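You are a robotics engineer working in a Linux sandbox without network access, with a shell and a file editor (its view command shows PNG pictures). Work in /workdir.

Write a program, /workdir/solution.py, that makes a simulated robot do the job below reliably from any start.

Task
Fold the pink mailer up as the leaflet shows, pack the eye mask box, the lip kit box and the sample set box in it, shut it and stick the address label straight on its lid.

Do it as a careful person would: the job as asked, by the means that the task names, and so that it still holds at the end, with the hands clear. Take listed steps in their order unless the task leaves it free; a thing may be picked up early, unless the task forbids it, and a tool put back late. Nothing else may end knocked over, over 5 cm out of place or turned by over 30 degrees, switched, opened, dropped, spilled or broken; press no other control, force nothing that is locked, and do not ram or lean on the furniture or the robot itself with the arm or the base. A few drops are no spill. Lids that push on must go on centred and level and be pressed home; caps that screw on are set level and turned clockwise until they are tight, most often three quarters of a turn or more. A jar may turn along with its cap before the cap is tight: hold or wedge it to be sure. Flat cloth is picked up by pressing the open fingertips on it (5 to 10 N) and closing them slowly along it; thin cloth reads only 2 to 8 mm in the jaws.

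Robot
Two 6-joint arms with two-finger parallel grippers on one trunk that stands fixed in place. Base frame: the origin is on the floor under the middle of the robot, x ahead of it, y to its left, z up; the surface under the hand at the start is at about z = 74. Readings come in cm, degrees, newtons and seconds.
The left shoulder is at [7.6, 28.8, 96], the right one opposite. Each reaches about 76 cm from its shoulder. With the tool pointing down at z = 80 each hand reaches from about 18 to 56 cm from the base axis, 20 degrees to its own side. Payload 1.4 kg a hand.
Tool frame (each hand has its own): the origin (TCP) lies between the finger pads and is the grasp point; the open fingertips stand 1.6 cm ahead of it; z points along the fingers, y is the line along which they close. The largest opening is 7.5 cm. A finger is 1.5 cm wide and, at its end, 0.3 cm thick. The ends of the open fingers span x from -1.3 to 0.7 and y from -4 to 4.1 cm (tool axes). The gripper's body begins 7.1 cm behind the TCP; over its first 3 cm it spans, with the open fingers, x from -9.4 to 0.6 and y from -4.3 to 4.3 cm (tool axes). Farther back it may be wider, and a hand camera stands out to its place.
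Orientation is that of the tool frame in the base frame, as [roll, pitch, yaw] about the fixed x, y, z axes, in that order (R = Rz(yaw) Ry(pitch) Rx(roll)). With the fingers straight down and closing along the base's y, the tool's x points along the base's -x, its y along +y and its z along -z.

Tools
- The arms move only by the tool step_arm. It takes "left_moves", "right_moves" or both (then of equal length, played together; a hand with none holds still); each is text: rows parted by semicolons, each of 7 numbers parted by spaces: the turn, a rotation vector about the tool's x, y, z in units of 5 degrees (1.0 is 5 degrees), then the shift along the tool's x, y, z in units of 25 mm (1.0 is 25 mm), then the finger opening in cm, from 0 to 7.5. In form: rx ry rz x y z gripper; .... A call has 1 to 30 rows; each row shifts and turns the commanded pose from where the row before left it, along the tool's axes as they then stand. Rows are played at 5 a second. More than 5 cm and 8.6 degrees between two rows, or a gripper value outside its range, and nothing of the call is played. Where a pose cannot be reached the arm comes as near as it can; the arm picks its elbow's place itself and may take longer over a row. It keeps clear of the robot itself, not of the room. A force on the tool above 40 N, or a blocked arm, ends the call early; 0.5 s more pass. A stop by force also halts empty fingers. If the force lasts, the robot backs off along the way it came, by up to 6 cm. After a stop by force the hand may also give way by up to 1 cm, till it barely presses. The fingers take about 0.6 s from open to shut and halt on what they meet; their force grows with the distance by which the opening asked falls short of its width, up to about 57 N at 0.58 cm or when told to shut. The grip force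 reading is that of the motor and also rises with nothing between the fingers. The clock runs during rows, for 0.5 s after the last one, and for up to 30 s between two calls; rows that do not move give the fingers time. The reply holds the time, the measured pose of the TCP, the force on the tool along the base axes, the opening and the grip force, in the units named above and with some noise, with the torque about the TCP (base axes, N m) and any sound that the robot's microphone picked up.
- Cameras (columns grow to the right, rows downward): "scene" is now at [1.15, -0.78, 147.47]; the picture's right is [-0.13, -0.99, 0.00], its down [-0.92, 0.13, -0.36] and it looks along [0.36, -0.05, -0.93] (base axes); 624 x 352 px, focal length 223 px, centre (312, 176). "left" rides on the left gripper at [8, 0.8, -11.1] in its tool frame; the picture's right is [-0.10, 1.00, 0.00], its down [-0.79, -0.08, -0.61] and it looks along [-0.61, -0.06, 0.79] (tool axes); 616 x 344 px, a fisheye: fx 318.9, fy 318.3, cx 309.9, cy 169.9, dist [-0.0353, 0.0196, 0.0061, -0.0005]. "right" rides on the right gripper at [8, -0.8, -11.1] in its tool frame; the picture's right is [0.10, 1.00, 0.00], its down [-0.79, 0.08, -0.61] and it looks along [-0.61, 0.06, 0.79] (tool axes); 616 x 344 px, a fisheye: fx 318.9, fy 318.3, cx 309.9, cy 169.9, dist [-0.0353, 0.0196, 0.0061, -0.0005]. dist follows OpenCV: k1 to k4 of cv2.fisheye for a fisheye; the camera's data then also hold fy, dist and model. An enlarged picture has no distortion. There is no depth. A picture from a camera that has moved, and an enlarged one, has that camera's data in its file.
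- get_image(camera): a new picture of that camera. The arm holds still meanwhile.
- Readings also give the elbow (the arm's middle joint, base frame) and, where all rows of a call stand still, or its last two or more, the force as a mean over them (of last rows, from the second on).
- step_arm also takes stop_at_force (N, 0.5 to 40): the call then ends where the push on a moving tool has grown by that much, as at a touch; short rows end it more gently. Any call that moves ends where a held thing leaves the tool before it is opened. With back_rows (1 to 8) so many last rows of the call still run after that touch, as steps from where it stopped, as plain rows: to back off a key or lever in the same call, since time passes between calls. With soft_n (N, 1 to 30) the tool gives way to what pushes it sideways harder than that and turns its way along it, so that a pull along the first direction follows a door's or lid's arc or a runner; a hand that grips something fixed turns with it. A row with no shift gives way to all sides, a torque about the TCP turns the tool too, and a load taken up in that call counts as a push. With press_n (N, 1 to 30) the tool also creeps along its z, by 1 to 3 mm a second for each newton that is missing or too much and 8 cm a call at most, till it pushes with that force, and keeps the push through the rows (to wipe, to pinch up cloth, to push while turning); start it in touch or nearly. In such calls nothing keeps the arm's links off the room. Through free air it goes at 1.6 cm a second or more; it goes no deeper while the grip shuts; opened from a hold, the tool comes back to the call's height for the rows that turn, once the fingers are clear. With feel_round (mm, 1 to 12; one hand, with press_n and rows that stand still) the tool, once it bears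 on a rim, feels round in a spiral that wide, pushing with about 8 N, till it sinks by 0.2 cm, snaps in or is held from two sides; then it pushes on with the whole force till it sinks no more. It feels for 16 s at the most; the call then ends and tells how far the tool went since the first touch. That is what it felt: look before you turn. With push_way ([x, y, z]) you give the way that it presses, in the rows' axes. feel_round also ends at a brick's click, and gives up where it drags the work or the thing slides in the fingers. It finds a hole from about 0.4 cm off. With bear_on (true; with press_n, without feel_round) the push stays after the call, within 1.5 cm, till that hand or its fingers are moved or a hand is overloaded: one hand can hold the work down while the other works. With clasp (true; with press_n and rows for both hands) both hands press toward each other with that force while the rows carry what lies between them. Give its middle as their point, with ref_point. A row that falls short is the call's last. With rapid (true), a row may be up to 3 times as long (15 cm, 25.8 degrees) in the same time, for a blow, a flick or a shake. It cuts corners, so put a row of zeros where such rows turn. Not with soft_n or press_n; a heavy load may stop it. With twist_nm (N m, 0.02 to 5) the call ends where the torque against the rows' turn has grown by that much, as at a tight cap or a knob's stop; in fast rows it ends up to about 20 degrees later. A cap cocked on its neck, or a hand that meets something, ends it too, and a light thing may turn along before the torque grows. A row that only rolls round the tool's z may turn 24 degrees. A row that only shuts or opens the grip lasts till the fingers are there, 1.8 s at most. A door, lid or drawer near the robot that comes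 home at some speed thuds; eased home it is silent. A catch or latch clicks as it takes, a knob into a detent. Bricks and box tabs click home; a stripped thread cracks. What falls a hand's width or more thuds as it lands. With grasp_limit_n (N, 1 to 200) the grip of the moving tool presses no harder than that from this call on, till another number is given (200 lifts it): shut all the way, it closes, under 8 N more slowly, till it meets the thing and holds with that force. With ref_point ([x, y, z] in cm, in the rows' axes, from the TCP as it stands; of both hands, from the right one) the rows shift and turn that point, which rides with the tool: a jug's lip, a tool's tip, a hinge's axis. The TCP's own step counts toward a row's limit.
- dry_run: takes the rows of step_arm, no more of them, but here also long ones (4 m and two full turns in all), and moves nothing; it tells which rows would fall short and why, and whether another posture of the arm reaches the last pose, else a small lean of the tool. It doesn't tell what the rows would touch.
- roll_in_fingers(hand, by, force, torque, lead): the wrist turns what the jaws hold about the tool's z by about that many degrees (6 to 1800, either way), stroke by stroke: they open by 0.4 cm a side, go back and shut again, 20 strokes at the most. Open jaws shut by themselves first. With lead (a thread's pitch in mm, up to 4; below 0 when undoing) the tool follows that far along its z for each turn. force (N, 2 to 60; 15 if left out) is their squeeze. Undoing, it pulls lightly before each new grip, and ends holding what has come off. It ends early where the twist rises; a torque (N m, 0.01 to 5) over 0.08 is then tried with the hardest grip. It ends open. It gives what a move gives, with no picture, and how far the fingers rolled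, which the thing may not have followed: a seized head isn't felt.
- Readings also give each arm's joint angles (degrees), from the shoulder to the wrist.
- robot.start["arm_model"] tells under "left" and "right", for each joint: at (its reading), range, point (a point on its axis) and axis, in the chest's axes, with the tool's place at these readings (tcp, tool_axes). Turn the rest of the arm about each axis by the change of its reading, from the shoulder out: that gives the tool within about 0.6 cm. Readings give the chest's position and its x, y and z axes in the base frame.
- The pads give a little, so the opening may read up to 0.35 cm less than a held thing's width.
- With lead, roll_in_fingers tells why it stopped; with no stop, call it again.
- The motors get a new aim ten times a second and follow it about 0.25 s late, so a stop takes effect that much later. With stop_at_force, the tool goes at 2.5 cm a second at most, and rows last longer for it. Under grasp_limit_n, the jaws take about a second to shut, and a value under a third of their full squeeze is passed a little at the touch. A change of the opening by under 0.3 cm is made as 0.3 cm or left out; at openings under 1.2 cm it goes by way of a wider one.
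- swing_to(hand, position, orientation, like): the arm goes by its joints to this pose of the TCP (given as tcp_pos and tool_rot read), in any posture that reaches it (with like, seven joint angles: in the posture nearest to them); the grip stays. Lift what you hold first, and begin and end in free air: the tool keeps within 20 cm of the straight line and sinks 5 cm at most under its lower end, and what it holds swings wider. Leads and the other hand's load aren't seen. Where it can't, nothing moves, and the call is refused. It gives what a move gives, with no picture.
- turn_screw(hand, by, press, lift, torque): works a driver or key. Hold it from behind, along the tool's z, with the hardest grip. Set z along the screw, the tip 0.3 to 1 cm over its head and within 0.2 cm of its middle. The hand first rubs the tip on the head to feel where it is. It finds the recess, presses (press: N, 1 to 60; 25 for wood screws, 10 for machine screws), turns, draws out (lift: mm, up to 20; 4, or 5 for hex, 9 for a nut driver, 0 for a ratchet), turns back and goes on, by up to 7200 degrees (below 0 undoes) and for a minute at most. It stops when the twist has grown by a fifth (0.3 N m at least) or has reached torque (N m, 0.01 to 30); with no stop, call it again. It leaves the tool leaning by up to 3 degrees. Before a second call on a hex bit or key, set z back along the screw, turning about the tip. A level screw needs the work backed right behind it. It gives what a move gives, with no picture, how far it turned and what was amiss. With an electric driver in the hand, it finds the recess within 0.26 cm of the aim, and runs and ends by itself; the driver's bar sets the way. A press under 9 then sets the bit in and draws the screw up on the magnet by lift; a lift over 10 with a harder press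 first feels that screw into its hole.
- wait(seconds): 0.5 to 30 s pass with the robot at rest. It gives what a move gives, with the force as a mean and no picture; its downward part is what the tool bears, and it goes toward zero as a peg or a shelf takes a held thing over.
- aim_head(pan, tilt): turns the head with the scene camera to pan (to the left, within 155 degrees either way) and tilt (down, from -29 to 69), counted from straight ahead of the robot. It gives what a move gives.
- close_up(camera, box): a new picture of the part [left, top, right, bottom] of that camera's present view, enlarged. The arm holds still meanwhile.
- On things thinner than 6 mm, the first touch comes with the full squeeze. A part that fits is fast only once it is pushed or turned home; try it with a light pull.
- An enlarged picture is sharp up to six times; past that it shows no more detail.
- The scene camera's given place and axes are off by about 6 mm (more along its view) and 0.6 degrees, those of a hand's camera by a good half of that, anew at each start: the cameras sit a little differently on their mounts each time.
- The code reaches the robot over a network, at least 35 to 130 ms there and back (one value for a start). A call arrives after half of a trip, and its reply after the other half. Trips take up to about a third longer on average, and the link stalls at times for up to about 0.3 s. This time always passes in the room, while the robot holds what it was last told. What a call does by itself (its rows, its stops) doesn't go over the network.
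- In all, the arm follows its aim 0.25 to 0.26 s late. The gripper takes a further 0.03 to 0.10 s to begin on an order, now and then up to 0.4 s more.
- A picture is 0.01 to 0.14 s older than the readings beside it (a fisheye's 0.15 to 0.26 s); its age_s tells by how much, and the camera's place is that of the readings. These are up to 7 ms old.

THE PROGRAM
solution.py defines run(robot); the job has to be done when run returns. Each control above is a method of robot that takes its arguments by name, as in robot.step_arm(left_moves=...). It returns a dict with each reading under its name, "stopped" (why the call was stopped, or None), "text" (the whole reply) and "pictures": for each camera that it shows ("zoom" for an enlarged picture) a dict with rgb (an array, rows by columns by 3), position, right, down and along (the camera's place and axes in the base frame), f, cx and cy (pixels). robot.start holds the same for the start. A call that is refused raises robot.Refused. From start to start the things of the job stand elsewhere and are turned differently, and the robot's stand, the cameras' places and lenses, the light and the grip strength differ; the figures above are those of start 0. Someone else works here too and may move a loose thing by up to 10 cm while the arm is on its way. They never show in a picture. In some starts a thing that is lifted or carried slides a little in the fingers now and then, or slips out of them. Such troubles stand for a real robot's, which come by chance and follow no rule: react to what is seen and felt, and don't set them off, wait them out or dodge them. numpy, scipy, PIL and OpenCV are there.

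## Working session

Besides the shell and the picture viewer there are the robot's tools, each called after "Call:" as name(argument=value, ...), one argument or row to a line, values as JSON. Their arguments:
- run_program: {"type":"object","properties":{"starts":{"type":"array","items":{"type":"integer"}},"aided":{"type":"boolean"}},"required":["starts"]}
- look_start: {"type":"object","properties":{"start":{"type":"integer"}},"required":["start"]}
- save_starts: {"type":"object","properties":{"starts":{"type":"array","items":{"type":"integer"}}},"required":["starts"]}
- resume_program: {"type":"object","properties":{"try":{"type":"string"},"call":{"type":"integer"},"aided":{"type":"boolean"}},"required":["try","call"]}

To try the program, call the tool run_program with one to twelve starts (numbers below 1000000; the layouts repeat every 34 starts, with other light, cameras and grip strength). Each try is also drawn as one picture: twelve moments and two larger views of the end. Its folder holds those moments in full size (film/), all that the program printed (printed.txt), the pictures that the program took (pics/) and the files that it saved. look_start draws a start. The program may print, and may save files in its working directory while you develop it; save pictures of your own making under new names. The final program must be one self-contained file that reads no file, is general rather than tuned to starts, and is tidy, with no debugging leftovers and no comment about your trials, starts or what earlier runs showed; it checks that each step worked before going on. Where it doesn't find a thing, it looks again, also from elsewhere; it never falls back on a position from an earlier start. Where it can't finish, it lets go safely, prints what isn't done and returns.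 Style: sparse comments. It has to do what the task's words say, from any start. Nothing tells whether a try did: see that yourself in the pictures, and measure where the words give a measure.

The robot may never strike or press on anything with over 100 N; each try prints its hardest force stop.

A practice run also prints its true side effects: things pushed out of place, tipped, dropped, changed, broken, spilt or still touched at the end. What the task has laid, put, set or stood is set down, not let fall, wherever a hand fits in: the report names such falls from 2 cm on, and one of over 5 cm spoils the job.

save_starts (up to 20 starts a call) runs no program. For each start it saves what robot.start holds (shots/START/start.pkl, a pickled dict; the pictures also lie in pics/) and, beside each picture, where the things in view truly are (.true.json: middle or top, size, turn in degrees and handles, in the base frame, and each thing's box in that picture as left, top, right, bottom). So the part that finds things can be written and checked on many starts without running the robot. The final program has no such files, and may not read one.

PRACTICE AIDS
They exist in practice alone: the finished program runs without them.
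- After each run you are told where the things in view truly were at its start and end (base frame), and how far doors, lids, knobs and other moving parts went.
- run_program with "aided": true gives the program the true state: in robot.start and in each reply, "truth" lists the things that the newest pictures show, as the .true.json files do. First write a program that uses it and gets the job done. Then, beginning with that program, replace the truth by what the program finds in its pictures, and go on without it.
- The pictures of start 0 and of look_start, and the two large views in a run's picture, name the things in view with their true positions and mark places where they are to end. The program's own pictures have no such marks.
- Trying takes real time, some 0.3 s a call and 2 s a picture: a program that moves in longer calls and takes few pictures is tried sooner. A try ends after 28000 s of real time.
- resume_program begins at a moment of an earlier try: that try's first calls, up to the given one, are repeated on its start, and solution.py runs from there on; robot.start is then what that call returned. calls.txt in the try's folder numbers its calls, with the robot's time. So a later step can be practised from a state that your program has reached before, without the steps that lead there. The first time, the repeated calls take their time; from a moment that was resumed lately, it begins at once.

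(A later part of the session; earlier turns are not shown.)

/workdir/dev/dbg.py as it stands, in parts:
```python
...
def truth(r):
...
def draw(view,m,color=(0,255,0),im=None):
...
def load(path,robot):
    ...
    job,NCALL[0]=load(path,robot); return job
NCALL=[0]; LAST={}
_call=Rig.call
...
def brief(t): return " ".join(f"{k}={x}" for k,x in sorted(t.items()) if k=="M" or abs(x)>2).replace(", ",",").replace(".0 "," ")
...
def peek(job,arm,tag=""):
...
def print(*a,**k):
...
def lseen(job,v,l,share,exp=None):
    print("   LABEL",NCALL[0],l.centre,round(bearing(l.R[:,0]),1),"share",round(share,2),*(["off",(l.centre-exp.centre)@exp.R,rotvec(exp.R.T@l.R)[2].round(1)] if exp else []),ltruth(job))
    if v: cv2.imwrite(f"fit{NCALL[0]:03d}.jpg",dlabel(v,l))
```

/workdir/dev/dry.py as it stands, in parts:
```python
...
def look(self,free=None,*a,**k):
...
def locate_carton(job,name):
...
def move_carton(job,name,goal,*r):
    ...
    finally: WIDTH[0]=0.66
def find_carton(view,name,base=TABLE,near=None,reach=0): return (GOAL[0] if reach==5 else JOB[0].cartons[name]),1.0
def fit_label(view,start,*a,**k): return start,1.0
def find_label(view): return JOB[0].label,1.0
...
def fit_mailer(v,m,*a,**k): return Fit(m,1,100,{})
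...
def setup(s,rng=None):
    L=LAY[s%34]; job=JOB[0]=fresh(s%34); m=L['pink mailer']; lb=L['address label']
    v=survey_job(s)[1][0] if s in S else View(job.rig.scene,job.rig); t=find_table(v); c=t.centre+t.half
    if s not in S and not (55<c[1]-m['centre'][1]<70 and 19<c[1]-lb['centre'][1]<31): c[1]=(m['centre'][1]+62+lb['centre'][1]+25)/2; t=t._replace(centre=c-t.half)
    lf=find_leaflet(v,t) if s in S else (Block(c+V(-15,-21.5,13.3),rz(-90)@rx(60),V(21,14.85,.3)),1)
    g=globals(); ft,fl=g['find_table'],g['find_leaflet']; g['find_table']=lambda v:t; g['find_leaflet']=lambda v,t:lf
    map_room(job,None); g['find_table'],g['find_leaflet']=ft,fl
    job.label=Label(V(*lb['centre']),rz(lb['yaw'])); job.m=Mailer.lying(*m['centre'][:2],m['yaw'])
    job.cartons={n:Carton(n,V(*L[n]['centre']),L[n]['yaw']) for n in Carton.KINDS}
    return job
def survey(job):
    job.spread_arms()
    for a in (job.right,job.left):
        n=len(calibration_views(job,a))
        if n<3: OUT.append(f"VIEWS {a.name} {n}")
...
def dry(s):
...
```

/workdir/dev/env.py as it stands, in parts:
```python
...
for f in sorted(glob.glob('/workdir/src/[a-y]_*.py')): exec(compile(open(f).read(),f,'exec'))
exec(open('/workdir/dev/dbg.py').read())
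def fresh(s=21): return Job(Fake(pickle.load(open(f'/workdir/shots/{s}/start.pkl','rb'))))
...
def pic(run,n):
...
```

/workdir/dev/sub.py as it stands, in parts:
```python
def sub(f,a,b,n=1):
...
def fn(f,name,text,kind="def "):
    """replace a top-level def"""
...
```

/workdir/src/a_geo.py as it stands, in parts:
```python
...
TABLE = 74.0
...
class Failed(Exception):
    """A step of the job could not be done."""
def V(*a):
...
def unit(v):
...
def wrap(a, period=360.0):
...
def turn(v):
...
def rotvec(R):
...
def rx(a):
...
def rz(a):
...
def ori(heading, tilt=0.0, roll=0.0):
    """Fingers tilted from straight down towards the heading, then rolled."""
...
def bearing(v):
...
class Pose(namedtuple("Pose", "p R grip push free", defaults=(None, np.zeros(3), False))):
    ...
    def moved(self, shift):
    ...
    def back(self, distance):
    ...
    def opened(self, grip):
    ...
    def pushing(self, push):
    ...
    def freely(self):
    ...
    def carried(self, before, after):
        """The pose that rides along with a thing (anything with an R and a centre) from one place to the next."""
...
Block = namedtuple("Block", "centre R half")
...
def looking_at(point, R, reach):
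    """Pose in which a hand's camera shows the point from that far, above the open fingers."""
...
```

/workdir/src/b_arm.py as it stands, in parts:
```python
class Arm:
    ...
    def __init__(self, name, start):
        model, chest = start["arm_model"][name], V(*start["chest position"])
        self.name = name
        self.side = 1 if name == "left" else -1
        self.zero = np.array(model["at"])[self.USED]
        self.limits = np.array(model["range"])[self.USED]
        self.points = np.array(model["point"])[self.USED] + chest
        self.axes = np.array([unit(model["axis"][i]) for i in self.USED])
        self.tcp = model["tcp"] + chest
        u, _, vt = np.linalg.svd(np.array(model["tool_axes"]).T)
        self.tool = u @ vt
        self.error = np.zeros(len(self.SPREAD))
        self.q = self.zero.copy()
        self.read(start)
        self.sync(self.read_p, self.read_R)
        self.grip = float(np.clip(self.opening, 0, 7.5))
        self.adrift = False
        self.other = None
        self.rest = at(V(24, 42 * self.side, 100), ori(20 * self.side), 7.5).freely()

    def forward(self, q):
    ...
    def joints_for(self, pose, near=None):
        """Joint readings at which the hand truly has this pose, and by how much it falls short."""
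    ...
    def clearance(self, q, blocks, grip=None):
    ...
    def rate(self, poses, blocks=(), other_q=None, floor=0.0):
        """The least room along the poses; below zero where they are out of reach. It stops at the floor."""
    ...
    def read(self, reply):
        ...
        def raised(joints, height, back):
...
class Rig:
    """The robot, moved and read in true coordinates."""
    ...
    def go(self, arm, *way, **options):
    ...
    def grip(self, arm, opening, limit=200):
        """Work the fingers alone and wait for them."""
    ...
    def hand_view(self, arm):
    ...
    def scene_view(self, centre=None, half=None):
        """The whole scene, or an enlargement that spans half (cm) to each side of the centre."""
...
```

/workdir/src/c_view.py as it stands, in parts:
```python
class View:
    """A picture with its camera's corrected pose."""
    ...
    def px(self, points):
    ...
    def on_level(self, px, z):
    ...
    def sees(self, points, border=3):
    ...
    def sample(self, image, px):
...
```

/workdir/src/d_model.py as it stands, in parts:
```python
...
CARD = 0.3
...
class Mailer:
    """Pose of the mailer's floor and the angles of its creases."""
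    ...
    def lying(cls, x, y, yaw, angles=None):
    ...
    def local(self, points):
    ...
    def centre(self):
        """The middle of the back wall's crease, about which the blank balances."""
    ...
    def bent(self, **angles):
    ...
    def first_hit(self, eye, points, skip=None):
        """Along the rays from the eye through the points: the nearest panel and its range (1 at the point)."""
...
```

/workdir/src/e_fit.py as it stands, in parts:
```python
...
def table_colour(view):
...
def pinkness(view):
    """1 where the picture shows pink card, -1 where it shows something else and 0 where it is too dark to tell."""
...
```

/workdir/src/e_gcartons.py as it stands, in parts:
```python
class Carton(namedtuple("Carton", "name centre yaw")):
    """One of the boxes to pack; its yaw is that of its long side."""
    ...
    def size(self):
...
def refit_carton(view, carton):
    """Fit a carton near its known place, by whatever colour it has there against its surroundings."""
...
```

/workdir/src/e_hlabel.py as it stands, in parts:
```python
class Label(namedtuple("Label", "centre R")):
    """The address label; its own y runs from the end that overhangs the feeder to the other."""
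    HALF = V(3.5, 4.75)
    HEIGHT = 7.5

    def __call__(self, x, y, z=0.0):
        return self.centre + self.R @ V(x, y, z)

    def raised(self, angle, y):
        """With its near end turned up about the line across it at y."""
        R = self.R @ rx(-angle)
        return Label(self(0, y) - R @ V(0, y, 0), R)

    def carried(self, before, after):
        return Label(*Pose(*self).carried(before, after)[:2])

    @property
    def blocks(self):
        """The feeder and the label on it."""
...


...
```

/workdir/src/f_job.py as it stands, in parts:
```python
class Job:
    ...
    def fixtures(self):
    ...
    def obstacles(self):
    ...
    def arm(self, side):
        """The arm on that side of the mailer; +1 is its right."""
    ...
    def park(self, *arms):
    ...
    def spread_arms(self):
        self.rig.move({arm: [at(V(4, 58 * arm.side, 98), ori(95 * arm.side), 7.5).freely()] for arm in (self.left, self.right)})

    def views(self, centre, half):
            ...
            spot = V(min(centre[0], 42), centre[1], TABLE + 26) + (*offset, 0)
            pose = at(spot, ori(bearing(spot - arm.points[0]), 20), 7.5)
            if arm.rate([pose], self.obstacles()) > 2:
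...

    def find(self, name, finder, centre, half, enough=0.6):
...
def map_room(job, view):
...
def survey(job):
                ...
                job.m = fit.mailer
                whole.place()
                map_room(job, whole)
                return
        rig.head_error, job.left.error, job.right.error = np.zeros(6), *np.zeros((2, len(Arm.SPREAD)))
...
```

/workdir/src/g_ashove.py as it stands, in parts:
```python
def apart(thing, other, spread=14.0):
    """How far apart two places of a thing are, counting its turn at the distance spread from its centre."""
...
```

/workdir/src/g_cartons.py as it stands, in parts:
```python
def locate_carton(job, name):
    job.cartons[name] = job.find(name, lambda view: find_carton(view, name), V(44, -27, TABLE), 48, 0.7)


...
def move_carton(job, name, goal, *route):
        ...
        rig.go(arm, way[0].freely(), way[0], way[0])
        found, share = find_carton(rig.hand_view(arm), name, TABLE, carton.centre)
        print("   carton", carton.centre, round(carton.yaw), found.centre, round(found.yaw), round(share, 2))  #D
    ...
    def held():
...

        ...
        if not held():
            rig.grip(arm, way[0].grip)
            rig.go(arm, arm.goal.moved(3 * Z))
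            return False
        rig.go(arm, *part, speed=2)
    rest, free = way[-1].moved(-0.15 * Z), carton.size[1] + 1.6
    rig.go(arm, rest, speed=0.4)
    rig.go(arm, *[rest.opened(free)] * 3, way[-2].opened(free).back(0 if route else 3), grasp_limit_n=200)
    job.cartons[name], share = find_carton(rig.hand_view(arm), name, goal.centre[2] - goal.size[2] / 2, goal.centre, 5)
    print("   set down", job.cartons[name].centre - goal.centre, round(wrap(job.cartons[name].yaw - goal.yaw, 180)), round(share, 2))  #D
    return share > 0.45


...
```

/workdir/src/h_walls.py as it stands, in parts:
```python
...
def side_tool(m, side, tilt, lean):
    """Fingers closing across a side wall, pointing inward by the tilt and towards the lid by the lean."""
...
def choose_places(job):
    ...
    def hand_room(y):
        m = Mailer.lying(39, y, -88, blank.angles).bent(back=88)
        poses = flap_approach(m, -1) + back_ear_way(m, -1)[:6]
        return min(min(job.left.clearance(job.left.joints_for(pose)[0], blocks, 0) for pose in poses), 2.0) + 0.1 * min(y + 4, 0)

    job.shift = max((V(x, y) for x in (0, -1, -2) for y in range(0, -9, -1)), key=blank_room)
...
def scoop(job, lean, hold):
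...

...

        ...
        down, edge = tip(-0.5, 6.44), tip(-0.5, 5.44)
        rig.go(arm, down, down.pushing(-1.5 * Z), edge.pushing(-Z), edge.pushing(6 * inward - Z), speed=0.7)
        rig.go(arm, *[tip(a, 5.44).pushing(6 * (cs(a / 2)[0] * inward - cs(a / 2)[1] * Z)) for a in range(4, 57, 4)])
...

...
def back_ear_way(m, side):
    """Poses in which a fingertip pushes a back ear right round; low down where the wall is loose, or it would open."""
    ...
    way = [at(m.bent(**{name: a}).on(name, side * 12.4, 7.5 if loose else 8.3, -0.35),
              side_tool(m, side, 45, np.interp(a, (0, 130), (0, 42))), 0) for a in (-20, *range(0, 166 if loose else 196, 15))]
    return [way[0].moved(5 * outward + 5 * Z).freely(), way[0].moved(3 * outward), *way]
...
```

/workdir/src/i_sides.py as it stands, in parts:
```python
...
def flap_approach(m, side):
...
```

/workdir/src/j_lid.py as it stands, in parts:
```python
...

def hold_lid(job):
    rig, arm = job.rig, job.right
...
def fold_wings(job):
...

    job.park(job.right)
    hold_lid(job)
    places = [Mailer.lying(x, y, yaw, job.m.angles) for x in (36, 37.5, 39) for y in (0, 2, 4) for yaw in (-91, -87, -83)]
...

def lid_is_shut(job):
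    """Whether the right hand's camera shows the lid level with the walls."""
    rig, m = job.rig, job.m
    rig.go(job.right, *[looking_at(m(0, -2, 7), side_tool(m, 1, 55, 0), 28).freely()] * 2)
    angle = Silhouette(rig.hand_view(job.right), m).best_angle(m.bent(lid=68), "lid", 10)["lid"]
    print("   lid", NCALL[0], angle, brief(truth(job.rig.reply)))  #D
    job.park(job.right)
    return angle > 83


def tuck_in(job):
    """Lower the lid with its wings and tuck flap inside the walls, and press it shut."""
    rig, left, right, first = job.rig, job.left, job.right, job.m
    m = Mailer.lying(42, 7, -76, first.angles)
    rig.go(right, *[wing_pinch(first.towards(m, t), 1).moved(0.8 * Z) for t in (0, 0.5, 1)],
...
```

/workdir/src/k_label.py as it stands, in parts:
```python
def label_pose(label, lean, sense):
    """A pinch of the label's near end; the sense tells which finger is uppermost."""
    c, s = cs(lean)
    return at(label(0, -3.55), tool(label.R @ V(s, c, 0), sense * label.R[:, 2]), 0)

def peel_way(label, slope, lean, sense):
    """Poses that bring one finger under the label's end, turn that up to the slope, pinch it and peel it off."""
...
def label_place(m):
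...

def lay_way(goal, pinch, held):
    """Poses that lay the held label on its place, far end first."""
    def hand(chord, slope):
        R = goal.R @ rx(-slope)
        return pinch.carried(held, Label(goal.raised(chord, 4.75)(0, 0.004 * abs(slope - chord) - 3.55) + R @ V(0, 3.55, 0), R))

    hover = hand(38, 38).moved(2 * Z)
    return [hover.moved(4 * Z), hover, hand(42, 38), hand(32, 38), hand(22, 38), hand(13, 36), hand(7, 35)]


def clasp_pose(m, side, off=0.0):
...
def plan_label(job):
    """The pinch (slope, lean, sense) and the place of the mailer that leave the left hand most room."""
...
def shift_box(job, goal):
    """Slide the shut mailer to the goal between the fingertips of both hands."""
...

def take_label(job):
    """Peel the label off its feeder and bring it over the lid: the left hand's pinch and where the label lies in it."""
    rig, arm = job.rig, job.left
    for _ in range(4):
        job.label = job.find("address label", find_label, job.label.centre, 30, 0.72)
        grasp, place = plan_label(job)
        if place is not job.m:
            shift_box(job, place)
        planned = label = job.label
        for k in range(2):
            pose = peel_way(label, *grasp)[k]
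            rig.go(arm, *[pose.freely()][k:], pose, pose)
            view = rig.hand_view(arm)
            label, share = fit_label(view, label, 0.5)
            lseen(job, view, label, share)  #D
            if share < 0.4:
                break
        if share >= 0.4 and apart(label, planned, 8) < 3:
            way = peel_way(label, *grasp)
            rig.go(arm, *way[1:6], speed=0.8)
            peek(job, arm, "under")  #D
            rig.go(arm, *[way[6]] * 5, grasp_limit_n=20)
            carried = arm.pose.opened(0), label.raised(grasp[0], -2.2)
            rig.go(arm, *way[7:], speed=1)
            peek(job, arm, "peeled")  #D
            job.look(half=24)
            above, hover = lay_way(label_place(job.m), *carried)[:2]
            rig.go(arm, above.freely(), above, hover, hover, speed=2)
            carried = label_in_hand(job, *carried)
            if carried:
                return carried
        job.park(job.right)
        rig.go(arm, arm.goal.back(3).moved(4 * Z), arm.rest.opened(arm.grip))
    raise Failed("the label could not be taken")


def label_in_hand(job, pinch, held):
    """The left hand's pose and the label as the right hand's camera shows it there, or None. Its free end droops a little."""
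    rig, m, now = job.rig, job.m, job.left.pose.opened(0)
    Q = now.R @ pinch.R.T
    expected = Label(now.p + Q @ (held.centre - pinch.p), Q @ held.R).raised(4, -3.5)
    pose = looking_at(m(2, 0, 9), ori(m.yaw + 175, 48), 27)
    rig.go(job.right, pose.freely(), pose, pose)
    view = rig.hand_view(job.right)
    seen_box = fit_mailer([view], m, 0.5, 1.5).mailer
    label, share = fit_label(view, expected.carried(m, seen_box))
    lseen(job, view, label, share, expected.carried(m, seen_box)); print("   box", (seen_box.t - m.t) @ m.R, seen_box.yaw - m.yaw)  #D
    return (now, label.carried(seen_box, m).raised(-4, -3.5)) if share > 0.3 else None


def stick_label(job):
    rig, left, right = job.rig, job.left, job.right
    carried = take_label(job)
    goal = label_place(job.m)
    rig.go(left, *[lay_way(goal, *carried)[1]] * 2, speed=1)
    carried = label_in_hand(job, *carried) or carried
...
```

View /workdir/m1.png

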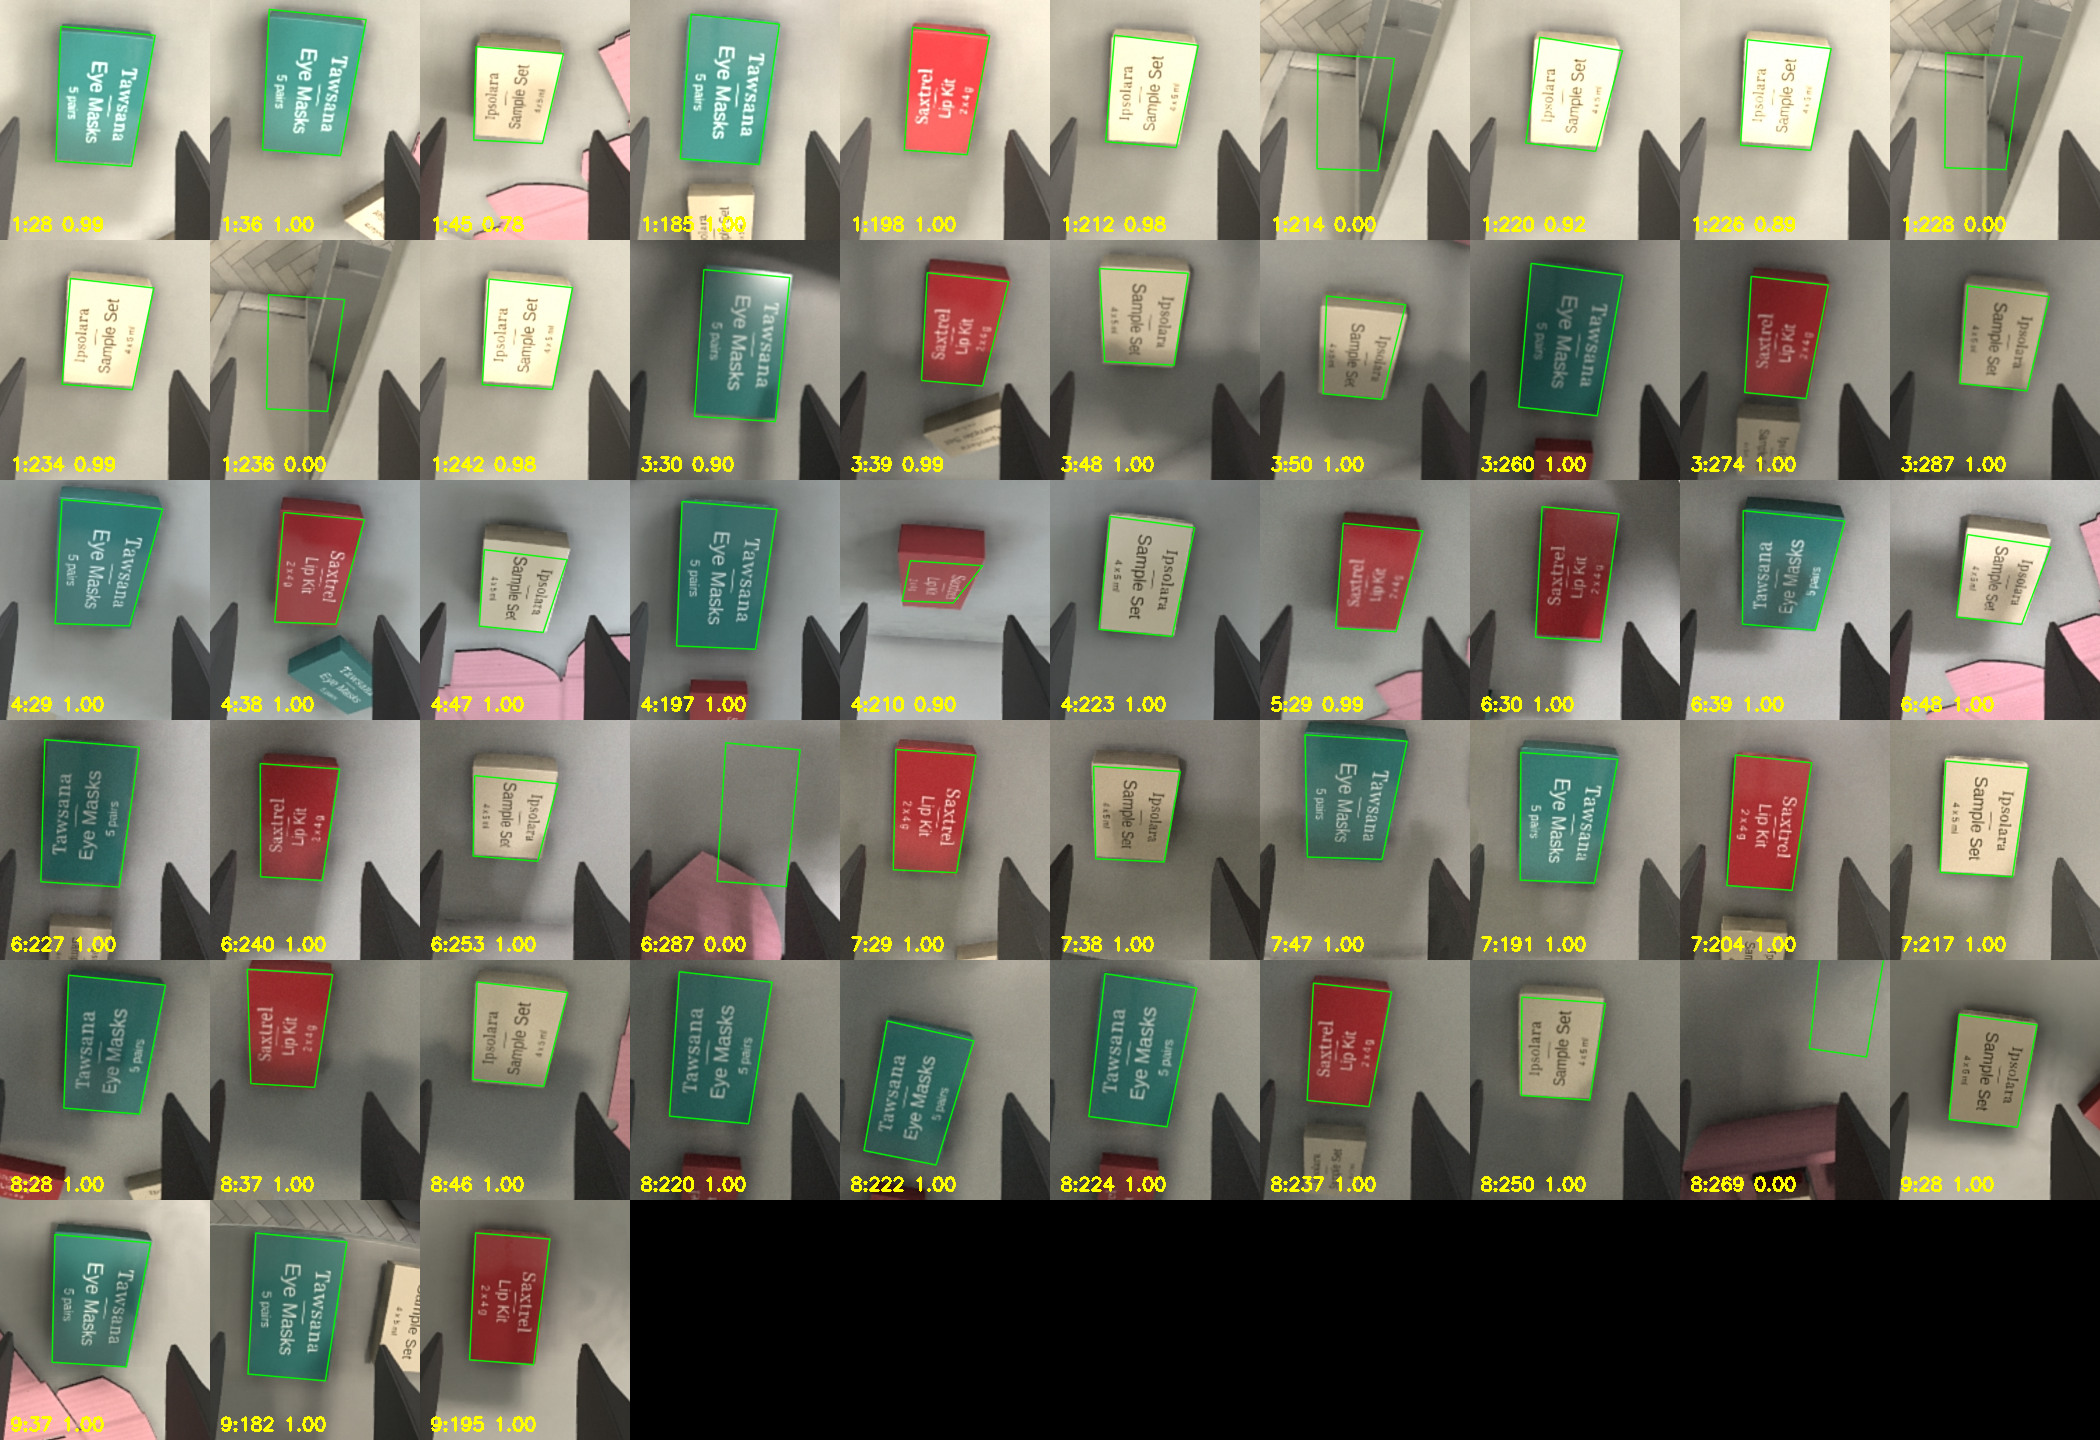

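```bash
cd /workdir && cat > /tmp/t.py <<'E'
exec(open('/workdir/dev/env.py').read())
job,_=load('/workdir/runs/089_start7/tuck_in.pkl',None); L,Rr=job.left,job.right
label=job.label; res={}
cases=[((43,6.5,-80),0),((43,6.5,-80),30),((42,-2,-100),24),((47,0,-115),-12),((42,-2,-130),0),((42,-2,-70),12)]
import itertools
for ci,(pl,lean) in enumerate(cases):
    m=Mailer.lying(*pl,job.m.angles); goal=label_place(m); pinch=label_pose(label,lean,1)
    hover=lay_way(goal,pinch,label)[1]; ql,miss=L.joints_for(hover)
    lab=label.carried(Block(pinch.p,pinch.R,0),Block(hover.p,hover.R,0))
    hull=L.hull(ql,0)
    pts=np.array([lab(a*3.5,b*4.75) for a,b in ((1,1),(-1,1),(1,0),(-1,0),(1,-.8),(-1,-.8))])
    for heading,tilt,roll,reach in itertools.product((0,25,50,75,100),(0,15,30),(-120,-90,-60,-30,0,30,60,90,120),(24,)):
        pose=looking_at(lab.centre,ori(heading,tilt,roll),reach)
        r=Rr.rate([pose],job.fixtures(),ql)
        eye=pose.p+pose.R@V(8,0,-11.1); d=unit(eye-lab.centre)@lab.R
        res.setdefault((heading,tilt,roll,reach),[]).append((r,d))
out=[]
for k,v in res.items():
    r=[x[0] for x in v]; d=np.array([x[1] for x in v])
    if np.sum(np.array(r)>1.5)>=4: out.append((np.mean(d[:,2])-0.7*np.abs(d[:,0]).mean(),k,np.round(r,1),d[0]))
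for o in sorted(out,key=lambda o:-o[0])[:14]: print(round(o[0],2),*o[1:])
E
python /tmp/t.py
```

```text
0.53 (50, 15, -90, 24) [1.6 1.6 2.  1.9 2.9 1. ] [ 0.47 -0.47  0.75]
0.49 (75, 15, -60, 24) [2.6 3.2 3.8 3.9 4.6 2.1] [ 0.55 -0.39  0.74]
0.49 (100, 15, -30, 24) [0.5 0.5 5.1 1.6 5.6 3.6] [ 0.59 -0.31  0.75]
0.44 (75, 15, 120, 24) [3.5 4.  3.5 4.3 3.8 3.1] [-0.13 -0.84  0.52]
0.42 (50, 15, 120, 24) [2.1 2.7 3.8 3.8 3.9 1.6] [-0.26 -0.78  0.57]
0.34 (50, 30, 120, 24) [-1.3  1.8  2.2  2.   2.7 -1.2] [-0.11 -0.9   0.43]
0.33 (75, 30, 120, 24) [0.7 3.6 4.3 3.2 5.1 0.4] [ 0.09 -0.9   0.43]
0.31 (75, 15, 90, 24) [-0.6  1.8  3.5  1.7  4.2 -1. ] [ 0.03 -0.92  0.39]
0.31 (100, 30, 120, 24) [3.2 5.1 5.8 3.6 6.6 3. ] [ 0.27 -0.84  0.48]
0.31 (50, 15, -60, 24) [2.3 2.2 2.5 2.9 3.3 1.8] [ 0.56 -0.58  0.58]
0.28 (25, 15, 90, 24) [1.8 2.3 2.1 2.9 1.7 1.2] [-0.35 -0.8   0.48]
0.28 (75, 15, -30, 24) [3.2 3.9 4.3 4.6 5.1 2.8] [ 0.62 -0.53  0.58]
0.26 (100, 30, -30, 24) [3.7 6.4 3.6 3.8 3.8 3.3] [ 0.77 -0.2   0.6 ]
0.23 (75, 30, -60, 24) [0.4 3.2 4.2 3.5 4.4 0. ] [ 0.73 -0.37  0.57]
```

```bash
cd /workdir && cat > /tmp/t.py <<'E'
exec(open('/workdir/dev/env.py').read())
ims=[]
for run,n,pl in (('089_start4',282,(43.1,6.5,-81)),('089_start3',341,(42.9,6.7,-81)),('089_start7',272,(43.1,6.2,-80))):
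    job,_=load(f'/workdir/runs/{run}/failed.pkl',None); arm=job.right
    m=Mailer.lying(*pl,job.m.angles).bent(lid=90,tuck=90,wingL=100,wingR=100)
    pose=looking_at(m(0, -2, 7), side_tool(m, 1, 55, 0), 28); arm.q=arm.joints_for(pose)[0]; arm.read_p,arm.read_R=arm.forward(arm.q)[:2]
    v=View(pic(run,n),job.rig,arm)
    f=fit_mailer([v],m,0.5,1.5); b=f.mailer
    pts=b.t+np.mgrid[-7.5:0:0.5,-4.5:-2:0.5,8:9.1:0.5].reshape(3,-1).T@b.R.T
    free=b.first_hit(v.eye,pts-0.6*Z)[0]<0; op=b.bent(lid=74).first_hit(v.eye,pts)[0]>=0
    pk=v.sample(pinkness(v),v.px(pts)[None])[0]>0
    print(f.share,free.sum(),(free&op).sum(),pk[free].mean(), table_colour(v))
    im=draw(v,b.bent(lid=72),(255,0,0)); im=draw(v,b,im=im)
    for p in v.px(pts[free]): cv2.circle(im,tuple(int(x) for x in p),1,(0,255,255),-1)
    ims.append(im)
cv2.imwrite('/workdir/m1.png',np.hstack(ims))
E
python /tmp/t.py
```

```text
0.5102040816326531 45 45 0.0 [np.float32(-0.021369778), np.float32(-0.0014667138), np.float32(4.8298345)]
0.5555555555555556 45 45 0.0 [np.float32(0.02553583), np.float32(-0.0656019), np.float32(4.8299456)]
0.4695121951219512 45 45 0.0 [np.float32(0.037163846), np.float32(-0.06756797), np.float32(4.9320107)]
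```

View /workdir/m1.png

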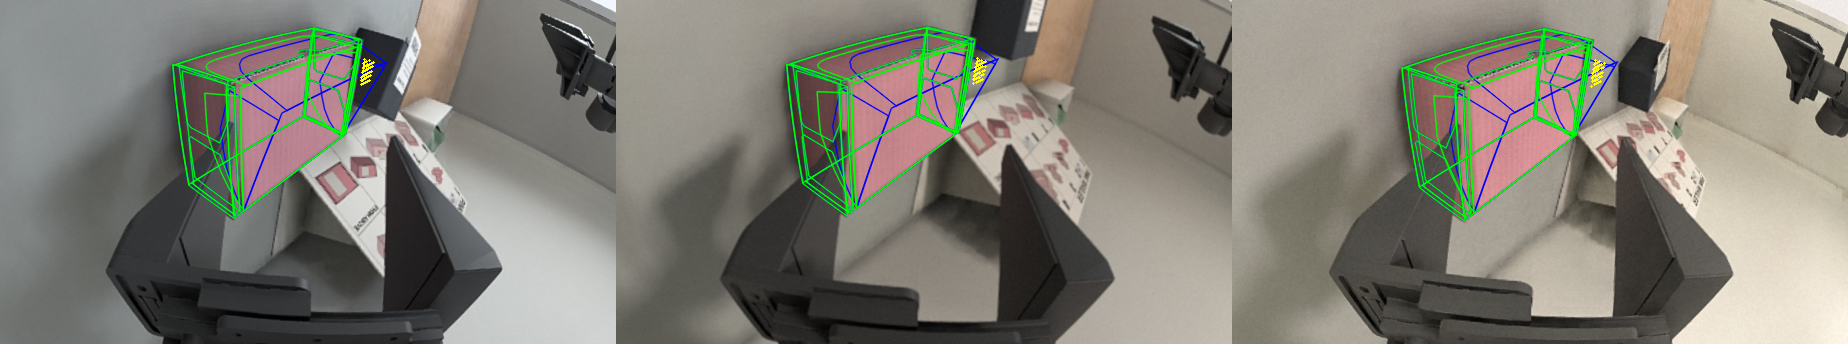

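```bash
cd /workdir && cat > /tmp/e.py <<'E'
exec(open('/workdir/dev/sub.py').read())
# lid check
fn('j_','lid_is_shut','''
def lid_is_shut(job):
    """Whether the right hand's camera shows no card above the walls."""
    rig, m = job.rig, job.m
    pose = looking_at(m(0, -2, 7), side_tool(m, 1, 55, 0), 28)
    rig.go(job.right, pose.freely(), pose)
    view = rig.hand_view(job.right)
    m = fit_mailer([view], m, 0.5, 1.5).mailer
    above = np.array([[m(u, v, 8.2) for u in np.arange(-7.5, -2, 0.5)] for v in (-4.5, -4, -3.5)])
    share = (view.sample(view.red, view.px(above)) > 0.25).mean()
    print("   lid", NCALL[0], round(share, 2), brief(truth(job.rig.reply)))  #D
    job.park(job.right)
    return share < 0.6
''')
# label fit with droop
fn('e_hl','fit_label','''
def fit_label(view, start, rise=0.05, droop=0.1, reaches=(1.5, 1.0, 0.6, 0.3)):
    """Fit the label to its white outline: the label and the share of the outline found."""
    t = np.linspace(-0.9, 0.9, 16)
    own = np.vstack([np.c_[t, 0 * t + k, 0 * t, 0 * t + k] for k in (-1, 1)]
                    + [np.c_[0 * t + k, t, 0 * t + k, 0 * t] for k in (-1, 1)])
    rim, outward = np.c_[own[:, :2] * Label.HALF, 0 * own[:, 0]], np.c_[own[:, 2:], 0 * own[:, 0]]
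    white = np.log(view.rgb.min(-1))
    label, x, info = start, np.zeros(5), np.diag(V(2, 2, rise, 8, droop) ** -2.0)
    for reach in reaches:
        steps = np.arange(-reach - 0.3, reach + 0.31, 0.05)
        points = label.centre + (rim[:, None] + steps[:, None] * outward[:, None]) @ label.R.T
        line = view.sample(white, view.px(points))
        inside, outside, slope = line[:, :-12], line[:, 12:], line[:, 4:-8] - line[:, 8:-4]
        edge = (inside > np.percentile(line[:, :4], 70) - 0.3) & (inside - outside > 0.12)
        score = np.where(edge, slope, 0) * np.exp(-0.5 * (steps[6:-6] / reach) ** 2)
        found = (score.max(1) > 0.04) & view.sees(points[:, -1])
        if found.sum() < 8:
            return start, 0.0
        offset = steps[6:-6][score.argmax(1)][found]
        sight = rim + (label.centre - view.eye) @ label.R
        parallax = -(outward * sight).sum(1) / sight[:, 2]
        J = np.c_[outward[:, :2], parallax, np.radians(np.cross(rim, outward)[:, 2]),
                  np.radians(Label.PINCH - rim[:, 1]) * parallax][found]
        step = np.zeros(5)
        for _ in range(6):
            weight = 100 / (1 + ((offset - J @ step) / (0.4 * reach)) ** 2) ** 2
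            step = np.linalg.solve(J.T @ (J * weight[:, None]) + info, J.T @ (weight * offset) - info @ x)
        x += step
        label = Label(start(*x[:3]), start.R @ rz(x[3])).raised(x[4], Label.PINCH)
    label_droop[0] = x  #D
    return label, (np.abs(offset - J @ step) < 0.2).mean() * found.mean()
''')
sub('e_hl',"    HEIGHT = 7.5\n","    HEIGHT, PINCH = 7.5, -3.55\n")
sub('k_','label(0, -3.55), tool','label(0, Label.PINCH), tool')
fn('k_','lay_way','''
def lay_way(goal, pinch, held):
    """Poses that lay the held label on its place, far end first."""
    def hand(chord, slope):
        R, pinched = goal.R @ rx(-slope), goal.raised(chord, 4.75)(0, Label.PINCH + 0.004 * abs(slope - chord))
        return pinch.carried(held, Label(pinched - Label.PINCH * R[:, 1], R))

    hover = hand(38, 38).moved(2 * Z)
    return [hover.moved(4 * Z), hover, hand(42, 38), hand(32, 38), hand(22, 38), hand(13, 36), hand(7, 35)]
''')
fn('k_','take_label','''
def take_label(job):
    """Peel the label off its feeder and bring it over the lid: the left hand's pinch and where the label lies in it."""
    rig, arm = job.rig, job.left
    job.label = job.find("address label", find_label, job.label.centre, 30, 0.72)
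    for _ in range(4):
        grasp, place = plan_label(job)
        if place is not job.m:
            shift_box(job, place)
        planned = label = job.label
        for k in range(2):
            pose = peel_way(label, *grasp)[k]
            rig.go(arm, *[pose.freely()][k:], pose, pose)
            view = rig.hand_view(arm)
            label, share = fit_label(view, label, 0.5)
            lseen(job, view, label, share)  #D
            if share < 0.4:
                break
        if share >= 0.4 and apart(label, planned, 8) < 3:
            way = peel_way(label, *grasp)
            rig.go(arm, *way[1:6], speed=0.8)
            peek(job, arm, "under")  #D
            rig.go(arm, *[way[6]] * 5, grasp_limit_n=20)
            carried = arm.pose.opened(0), label.raised(grasp[0], -2.2)
            rig.go(arm, *way[7:], speed=1)
            peek(job, arm, "peeled")  #D
            job.look(half=24)
            above, hover = lay_way(label_place(job.m), *carried)[:2]
            rig.go(arm, above.freely(), above, hover, hover, speed=2)
            carried = label_in_hand(job, *carried)
            if carried:
                return carried
        job.park(job.right)
        rig.go(arm, arm.goal.back(3).moved(4 * Z), arm.rest.opened(arm.grip))
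        job.label = job.find("address label", find_label, job.label.centre, 30, 0.72)
    raise Failed("the label could not be taken")
''')
fn('k_','label_in_hand','''
def label_in_hand(job, pinch, held):
    """The left hand's pose and the label as the right hand's camera shows it there, or None. Its free end droops a little."""
    rig, m, now = job.rig, job.m, job.left.pose.opened(0)
    Q = now.R @ pinch.R.T
    expected = Label(now.p + Q @ (held.centre - pinch.p), Q @ held.R).raised(4, Label.PINCH)
    for R in (ori(75, 15, -60), ori(75, 15, -30), ori(100, 30, -30)):
        pose = looking_at(expected.centre, R, 24)
        if job.right.rate([pose], job.obstacles(), job.left.aim) < 1:
            continue
        rig.go(job.right, pose.freely(), pose, pose)
        view = rig.hand_view(job.right)
        box = fit_mailer([view], m, 0.5, 1.5).mailer
        label, share = fit_label(view, expected.carried(m, box), 0.2, 3)
        lseen(job, view, label, share, expected.carried(m, box)); print("   box", (box.t - m.t) @ m.R, box.yaw - m.yaw)  #D
        if share > 0.45:
            return now, Label(label.centre, turn(rotvec(label.R @ expected.R.T) @ expected.R[:, 2] * expected.R[:, 2]) @ expected.R).carried(box, m).raised(-4, Label.PINCH)
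    return None
''')
sub('k_',"""            return now, Label(label.centre, turn(rotvec(label.R @ expected.R.T) @ expected.R[:, 2] * expected.R[:, 2]) @ expected.R).carried(box, m).raised(-4, Label.PINCH)""",
"""            return now, label.carried(box, m).raised(-4, Label.PINCH)""")
sub('f_','ori(95 * arm.side), 7.5)','ori(95 * arm.side))')
sub('f_','ori(bearing(spot - arm.points[0]), 20), 7.5)','ori(bearing(spot - arm.points[0]), 20))')
sub('f_','''                whole.place()
                map_room(job, whole)
''','''                recast(job, whole)
''')
sub('f_','def survey(job):','''def recast(job, view):
    """Correct the places that were found before the scene camera was calibrated."""
    things = [job.label, *job.cartons.values()]
    pixels = [view.px(thing.centre) for thing in things]
    view.place()
    job.label, *cartons = (thing._replace(centre=view.on_level(px, thing.centre[2])) for thing, px in zip(things, pixels))
    job.cartons = {carton.name: carton for carton in cartons}
    map_room(job, view)


def survey(job):''')
# cartons
sub('g_c','lambda view: find_carton(view, name)','lambda view: find_carton(view, name, job.table)')
sub('g_c','find_carton(rig.hand_view(arm), name, TABLE, carton.centre)','refit_carton(rig.hand_view(arm), carton)')
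sub('g_c','''            rig.grip(arm, way[0].grip)
            rig.go(arm, arm.goal.moved(3 * Z))
            return False''','''            rig.grip(arm, min(arm.opening + 1.2, 7.5))
            return False''')
sub('g_c','''    rest, free = way[-1].moved(-0.15 * Z), carton.size[1] + 1.6
    rig.go(arm, rest, speed=0.4)
    rig.go(arm, *[rest.opened(free)] * 3, way[-2].opened(free).back(0 if route else 3), grasp_limit_n=200)
    job.cartons[name], share = find_carton(rig.hand_view(arm), name, goal.centre[2] - goal.size[2] / 2, goal.centre, 5)
    print("   set down", job.cartons[name].centre - goal.centre, round(wrap(job.cartons[name].yaw - goal.yaw, 180)), round(share, 2))  #D
    return share > 0.45
''','''    rest, free = way[-1].moved(-0.15 * Z), carton.size[1] + 1.2
    rig.go(arm, rest, speed=0.4)
    arrived = held()
    rig.go(arm, *[rest.opened(free)] * 3, way[-2].opened(free).back(0 if route else 3), grasp_limit_n=200)
    job.cartons[name] = goal
    return arrived
''')
fn('g_c','pack','''
def in_mailer(job, carton):
    """Whether a carton that was found as if it stood on the table is in the mailer, where it shows farther back."""
    u, v, _ = job.m.local(carton.centre)
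    return abs(u) < 9 and -6 < v < 8


def pack(job):
    """Stack the cartons in the middle of the mailer, the largest first."""
    rig, level = job.rig, TABLE + CARD
    for name, (size, *_) in Carton.KINDS.items():
        for _ in range(6):
            job.park(job.right)
            job.look(dict(lid=2, wingL=4, wingR=6, tuck=2))
            locate_carton(job, name)
            m = job.m
            if in_mailer(job, job.cartons[name]):
                break
            goal = Carton(name, V(*m(0, 0.3)[:2], level + size[2] / 2 + 0.3), m.yaw)
            if move_carton(job, name, goal, [m(23, -2, 3.5), m(18, -1, 9), m(0, -0.2, 9)], turn(6 * m.R[:, 0])):
                rig.go(job.right, job.right.goal.moved(2 * Z - 5 * m.R[:, 1]))
                break
        else:
            raise Failed(f"the {name} could not be packed")
        del job.cartons[name]
        level += size[2]
    job.park(job.right)
    job.look(dict(lid=2, wingL=4, wingR=6, tuck=2))
    view = rig.scene_view(V(44, -20, TABLE), 48)
    for name in Carton.KINDS:
        carton, share = find_carton(view, name, job.table)
        print("   left over", name, round(share, 2), job.m.local(carton.centre))  #D
        if share > 0.8 and not in_mailer(job, carton):
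            raise Failed(f"the {name} is not in the mailer")
''')
sub('j_','''    job.park(job.right)
    hold_lid(job)''','''    hold_lid(job)''')
# scoop, places
sub('h_','down.pushing(-1.5 * Z), edge.pushing(-Z), edge.pushing(6 * inward - Z)','down.pushing(-4 * Z), edge.pushing(-3 * Z), edge.pushing(6 * inward - 2.5 * Z)')
sub('h_','''        poses = flap_approach(m, -1) + back_ear_way(m, -1)[:6]
        return min(min(job.left.clearance(job.left.joints_for(pose)[0], blocks, 0) for pose in poses), 2.0) + 0.1 * min(y + 4, 0)
''','''        return 0.1 * y + sum(min(*[job.left.clearance(job.left.joints_for(pose)[0], blocks, 0) for pose in way], 2.0)
                             for way in (flap_approach(m, -1), back_ear_way(m, -1)[:6]))
''')
sub('h_','np.interp(a, (0, 130), (0, 42))','np.interp(a, (0, 130), (18 * (side < 0), 42))')
sub('b_','''        self.limits = np.array(model["range"])[self.USED]
''','''        self.limits = np.array(model["range"])[self.USED]
        self.limits[2, 1] -= 8  # the force reading runs wild where the elbow is all but shut
''')
E
python /tmp/e.py; python - <<'E'
s=open('/workdir/dev/dbg.py').read()
s=s.replace('NCALL=[0]; LAST={}','NCALL=[0]; LAST={}; label_droop=[None]')
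s=s.replace('rotvec(exp.R.T@l.R)[2].round(1)] if exp','label_droop[0]] if exp')
open('/workdir/dev/dbg.py','w').write(s)
s=open('/workdir/dev/dry.py').read()
s=s.replace('''def find_carton(view,name,base=TABLE,near=None,reach=0): return (GOAL[0] if reach==5 else JOB[0].cartons[name]),1.0''','''def refit_carton(view,c): return c,1.0
def find_carton(view,name,table): return GOAL[0],0.0
View.sample=lambda *a:np.zeros((1,1))
class FV:
    red=0
    def sample(s,*a): return np.zeros((1,1))
    def px(s,*a): return 0
Rig.hand_view=lambda *a:FV()''')
s=s.replace('''    job.label=Label(V(*lb''','''    real=sorted(glob.glob(f'/workdir/runs/*_start{s%34}/survey.pkl')+glob.glob(f'/workdir/runs/*_start{s%34+34}/survey.pkl'))
    if real and int(real[-1].split('/')[-2][:3])>=87:
        j=load(real[-1],None)[0]; job.table,job.wall,job.leaflet=j.table,j.wall,j.leaflet
    job.label=Label(V(*lb''')
open('/workdir/dev/dry.py','w').write(s)
E
grep -n "JOINT\|limits" src/b_arm.py | head -20; nproc; cat dev/dryall.sh; for s in 3 5 6 8; do python dev/dry.py $s > /tmp/d$s.txt 2>&1 & done; wait; cat /tmp/d[3568].txt | cut -c1-600
```

```text
18:        self.limits = np.array(model["range"])[self.USED]
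19:        self.limits[2, 1] -= 8  # the force reading runs wild where the elbow is all but shut
57:            q = np.clip(q + step, self.limits[:, 0] + margin, self.limits[:, 1] - margin)
82:        return q, miss + np.maximum(0, np.maximum(self.limits[:, 0] + 1.5 - q, q - self.limits[:, 1] + 1.5)).sum()
121:        return min(trunk.min(), table.min(), np.minimum(q - self.limits[:, 0], self.limits[:, 1] - q).min() / 3)
179:                out.append((np.clip(q, self.limits[:, 0] + 1.5, self.limits[:, 1] - 1.5),
196:        low, high = self.limits[:, 0] + 1.5, self.limits[:, 1] - 1.5
232:            p, R = self.forward(np.clip(q + self.lead + give, self.limits[:, 0] + 0.5, self.limits[:, 1] - 0.5))[:2]
2
#!/bin/bash
cd /workdir; export Q=1; python dev/dry.py $(seq 0 2 33) > /tmp/a.txt 2>&1 & python dev/dry.py $(seq 1 2 33) > /tmp/b.txt 2>&1; wait
cat /tmp/a.txt /tmp/b.txt | python -c "
import sys,re,collections
d=collections.defaultdict(dict)
for l in sys.stdin:
    m=re.match(r'(\d+) (.*?)( -?\d+\.\d)?( J\d)?$',l.strip())
    if not m: print(l.strip()[:200]); continue
    k=m[2]+(m[4] or ''); v=float(m[3] or 0); d[k][int(m[1])]=min(v,d[k].get(int(m[1]),99))
for k,v in sorted(d.items()): print(k[:200],min(v.values()),sorted(v) if len(v)<9 else 'x%d'%len(v))
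"
numpy/_core/fromnumeric.py:3860: RuntimeWarning: Mean of empty slice.
  return _methods._mean(a, axis=axis, dtype=dtype,
numpy/_core/_methods.py:136: RuntimeWarning: invalid value encountered in divide
  ret = um.true_divide(
Traceback (most recent call last):
  File "/workdir/dev/dry.py", line 108, in <module>
    for s in ([int(a) for a in sys.argv[1:]] or range(34)): dry(s)
                                                            ~~~^^^
  File "/workdir/dev/dry.py", line 93, in dry
    job=setup(s); OUT.clear(); ROWS[0]=0; buf=io.StringIO(); t0=time.time(); last=os.environ.get("LAST")
  File "/workdir/dev/dry.py", line 75, in setup
    v=survey_job(s)[1][0] if s in S else View(job.rig.scene,job.rig); t=find_table(v); c=t.centre+t.half
                                                                        ~~~~~~~~~~^^^
  File "/workdir/src/e_iroom.py", line 13, in find_table
    back = max(np.arange(60, 92, 0.5), key=lambda x: np.interp(x, xs, across) + 0.3 * np.interp(x - depth, xs, across, 0))
  File "/workdir/src/e_iroom.py", line 13, in <lambda>
    back = max(np.arange(60, 92, 0.5), key=lambda x: np.interp(x, xs, across) + 0.3 * np.interp(x - depth, xs, across, 0))
                                                     ~~~~~~~~~^^^^^^^^^^^^^^^
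ValueError: fp and xp are not of the same length.
numpy/_core/fromnumeric.py:3860: RuntimeWarning: Mean of empty slice.
  return _methods._mean(a, axis=axis, dtype=dtype,
numpy/_core/_methods.py:136: RuntimeWarning: invalid value encountered in divide
  ret = um.true_divide(
Traceback (most recent call last):
  File "/workdir/dev/dry.py", line 108, in <module>
    for s in ([int(a) for a in sys.argv[1:]] or range(34)): dry(s)
                                                            ~~~^^^
  File "/workdir/dev/dry.py", line 93, in dry
    job=setup(s); OUT.clear(); ROWS[0]=0; buf=io.StringIO(); t0=time.time(); last=os.environ.get("LAST")
  File "/workdir/dev/dry.py", line 75, in setup
    v=survey_job(s)[1][0] if s in S else View(job.rig.scene,job.rig); t=find_table(v); c=t.centre+t.half
                                                                        ~~~~~~~~~~^^^
  File "/workdir/src/e_iroom.py", line 13, in find_table
    back = max(np.arange(60, 92, 0.5), key=lambda x: np.interp(x, xs, across) + 0.3 * np.interp(x - depth, xs, across, 0))
  File "/workdir/src/e_iroom.py", line 13, in <lambda>
    back = max(np.arange(60, 92, 0.5), key=lambda x: np.interp(x, xs, across) + 0.3 * np.interp(x - depth, xs, across, 0))
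                                                     ~~~~~~~~~^^^^^^^^^^^^^^^
ValueError: fp and xp are not of the same length.
numpy/_core/fromnumeric.py:3860: RuntimeWarning: Mean of empty slice.
  return _methods._mean(a, axis=axis, dtype=dtype,
numpy/_core/_methods.py:136: RuntimeWarning: invalid value encountered in divide
  ret = um.true_divide(
Traceback (most recent call last):
  File "/workdir/dev/dry.py", line 108, in <module>
    for s in ([int(a) for a in sys.argv[1:]] or range(34)): dry(s)
                                                            ~~~^^^
  File "/workdir/dev/dry.py", line 93, in dry
    job=setup(s); OUT.clear(); ROWS[0]=0; buf=io.StringIO(); t0=time.time(); last=os.environ.get("LAST")
  File "/workdir/dev/dry.py", line 75, in setup
    v=survey_job(s)[1][0] if s in S else View(job.rig.scene,job.rig); t=find_table(v); c=t.centre+t.half
                                                                        ~~~~~~~~~~^^^
  File "/workdir/src/e_iroom.py", line 13, in find_table
    back = max(np.arange(60, 92, 0.5), key=lambda x: np.interp(x, xs, across) + 0.3 * np.interp(x - depth, xs, across, 0))
  File "/workdir/src/e_iroom.py", line 13, in <lambda>
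    back = max(np.arange(60, 92, 0.5), key=lambda x: np.interp(x, xs, across) + 0.3 * np.interp(x - depth, xs, across, 0))
                                                     ~~~~~~~~~^^^^^^^^^^^^^^^
ValueError: fp and xp are not of the same length.
numpy/_core/fromnumeric.py:3860: RuntimeWarning: Mean of empty slice.
  return _methods._mean(a, axis=axis, dtype=dtype,
numpy/_core/_methods.py:136: RuntimeWarning: invalid value encountered in divide
  ret = um.true_divide(
Traceback (most recent call last):
  File "/workdir/dev/dry.py", line 108, in <module>
    for s in ([int(a) for a in sys.argv[1:]] or range(34)): dry(s)
                                                            ~~~^^^
  File "/workdir/dev/dry.py", line 93, in dry
    job=setup(s); OUT.clear(); ROWS[0]=0; buf=io.StringIO(); t0=time.time(); last=os.environ.get("LAST")
  File "/workdir/dev/dry.py", line 75, in setup
    v=survey_job(s)[1][0] if s in S else View(job.rig.scene,job.rig); t=find_table(v); c=t.centre+t.half
                                                                        ~~~~~~~~~~^^^
  File "/workdir/src/e_iroom.py", line 13, in find_table
    back = max(np.arange(60, 92, 0.5), key=lambda x: np.interp(x, xs, across) + 0.3 * np.interp(x - depth, xs, across, 0))
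  File "/workdir/src/e_iroom.py", line 13, in <lambda>
    back = max(np.arange(60, 92, 0.5), key=lambda x: np.interp(x, xs, across) + 0.3 * np.interp(x - depth, xs, across, 0))
                                                     ~~~~~~~~~^^^^^^^^^^^^^^^
ValueError: fp and xp are not of the same length.
```

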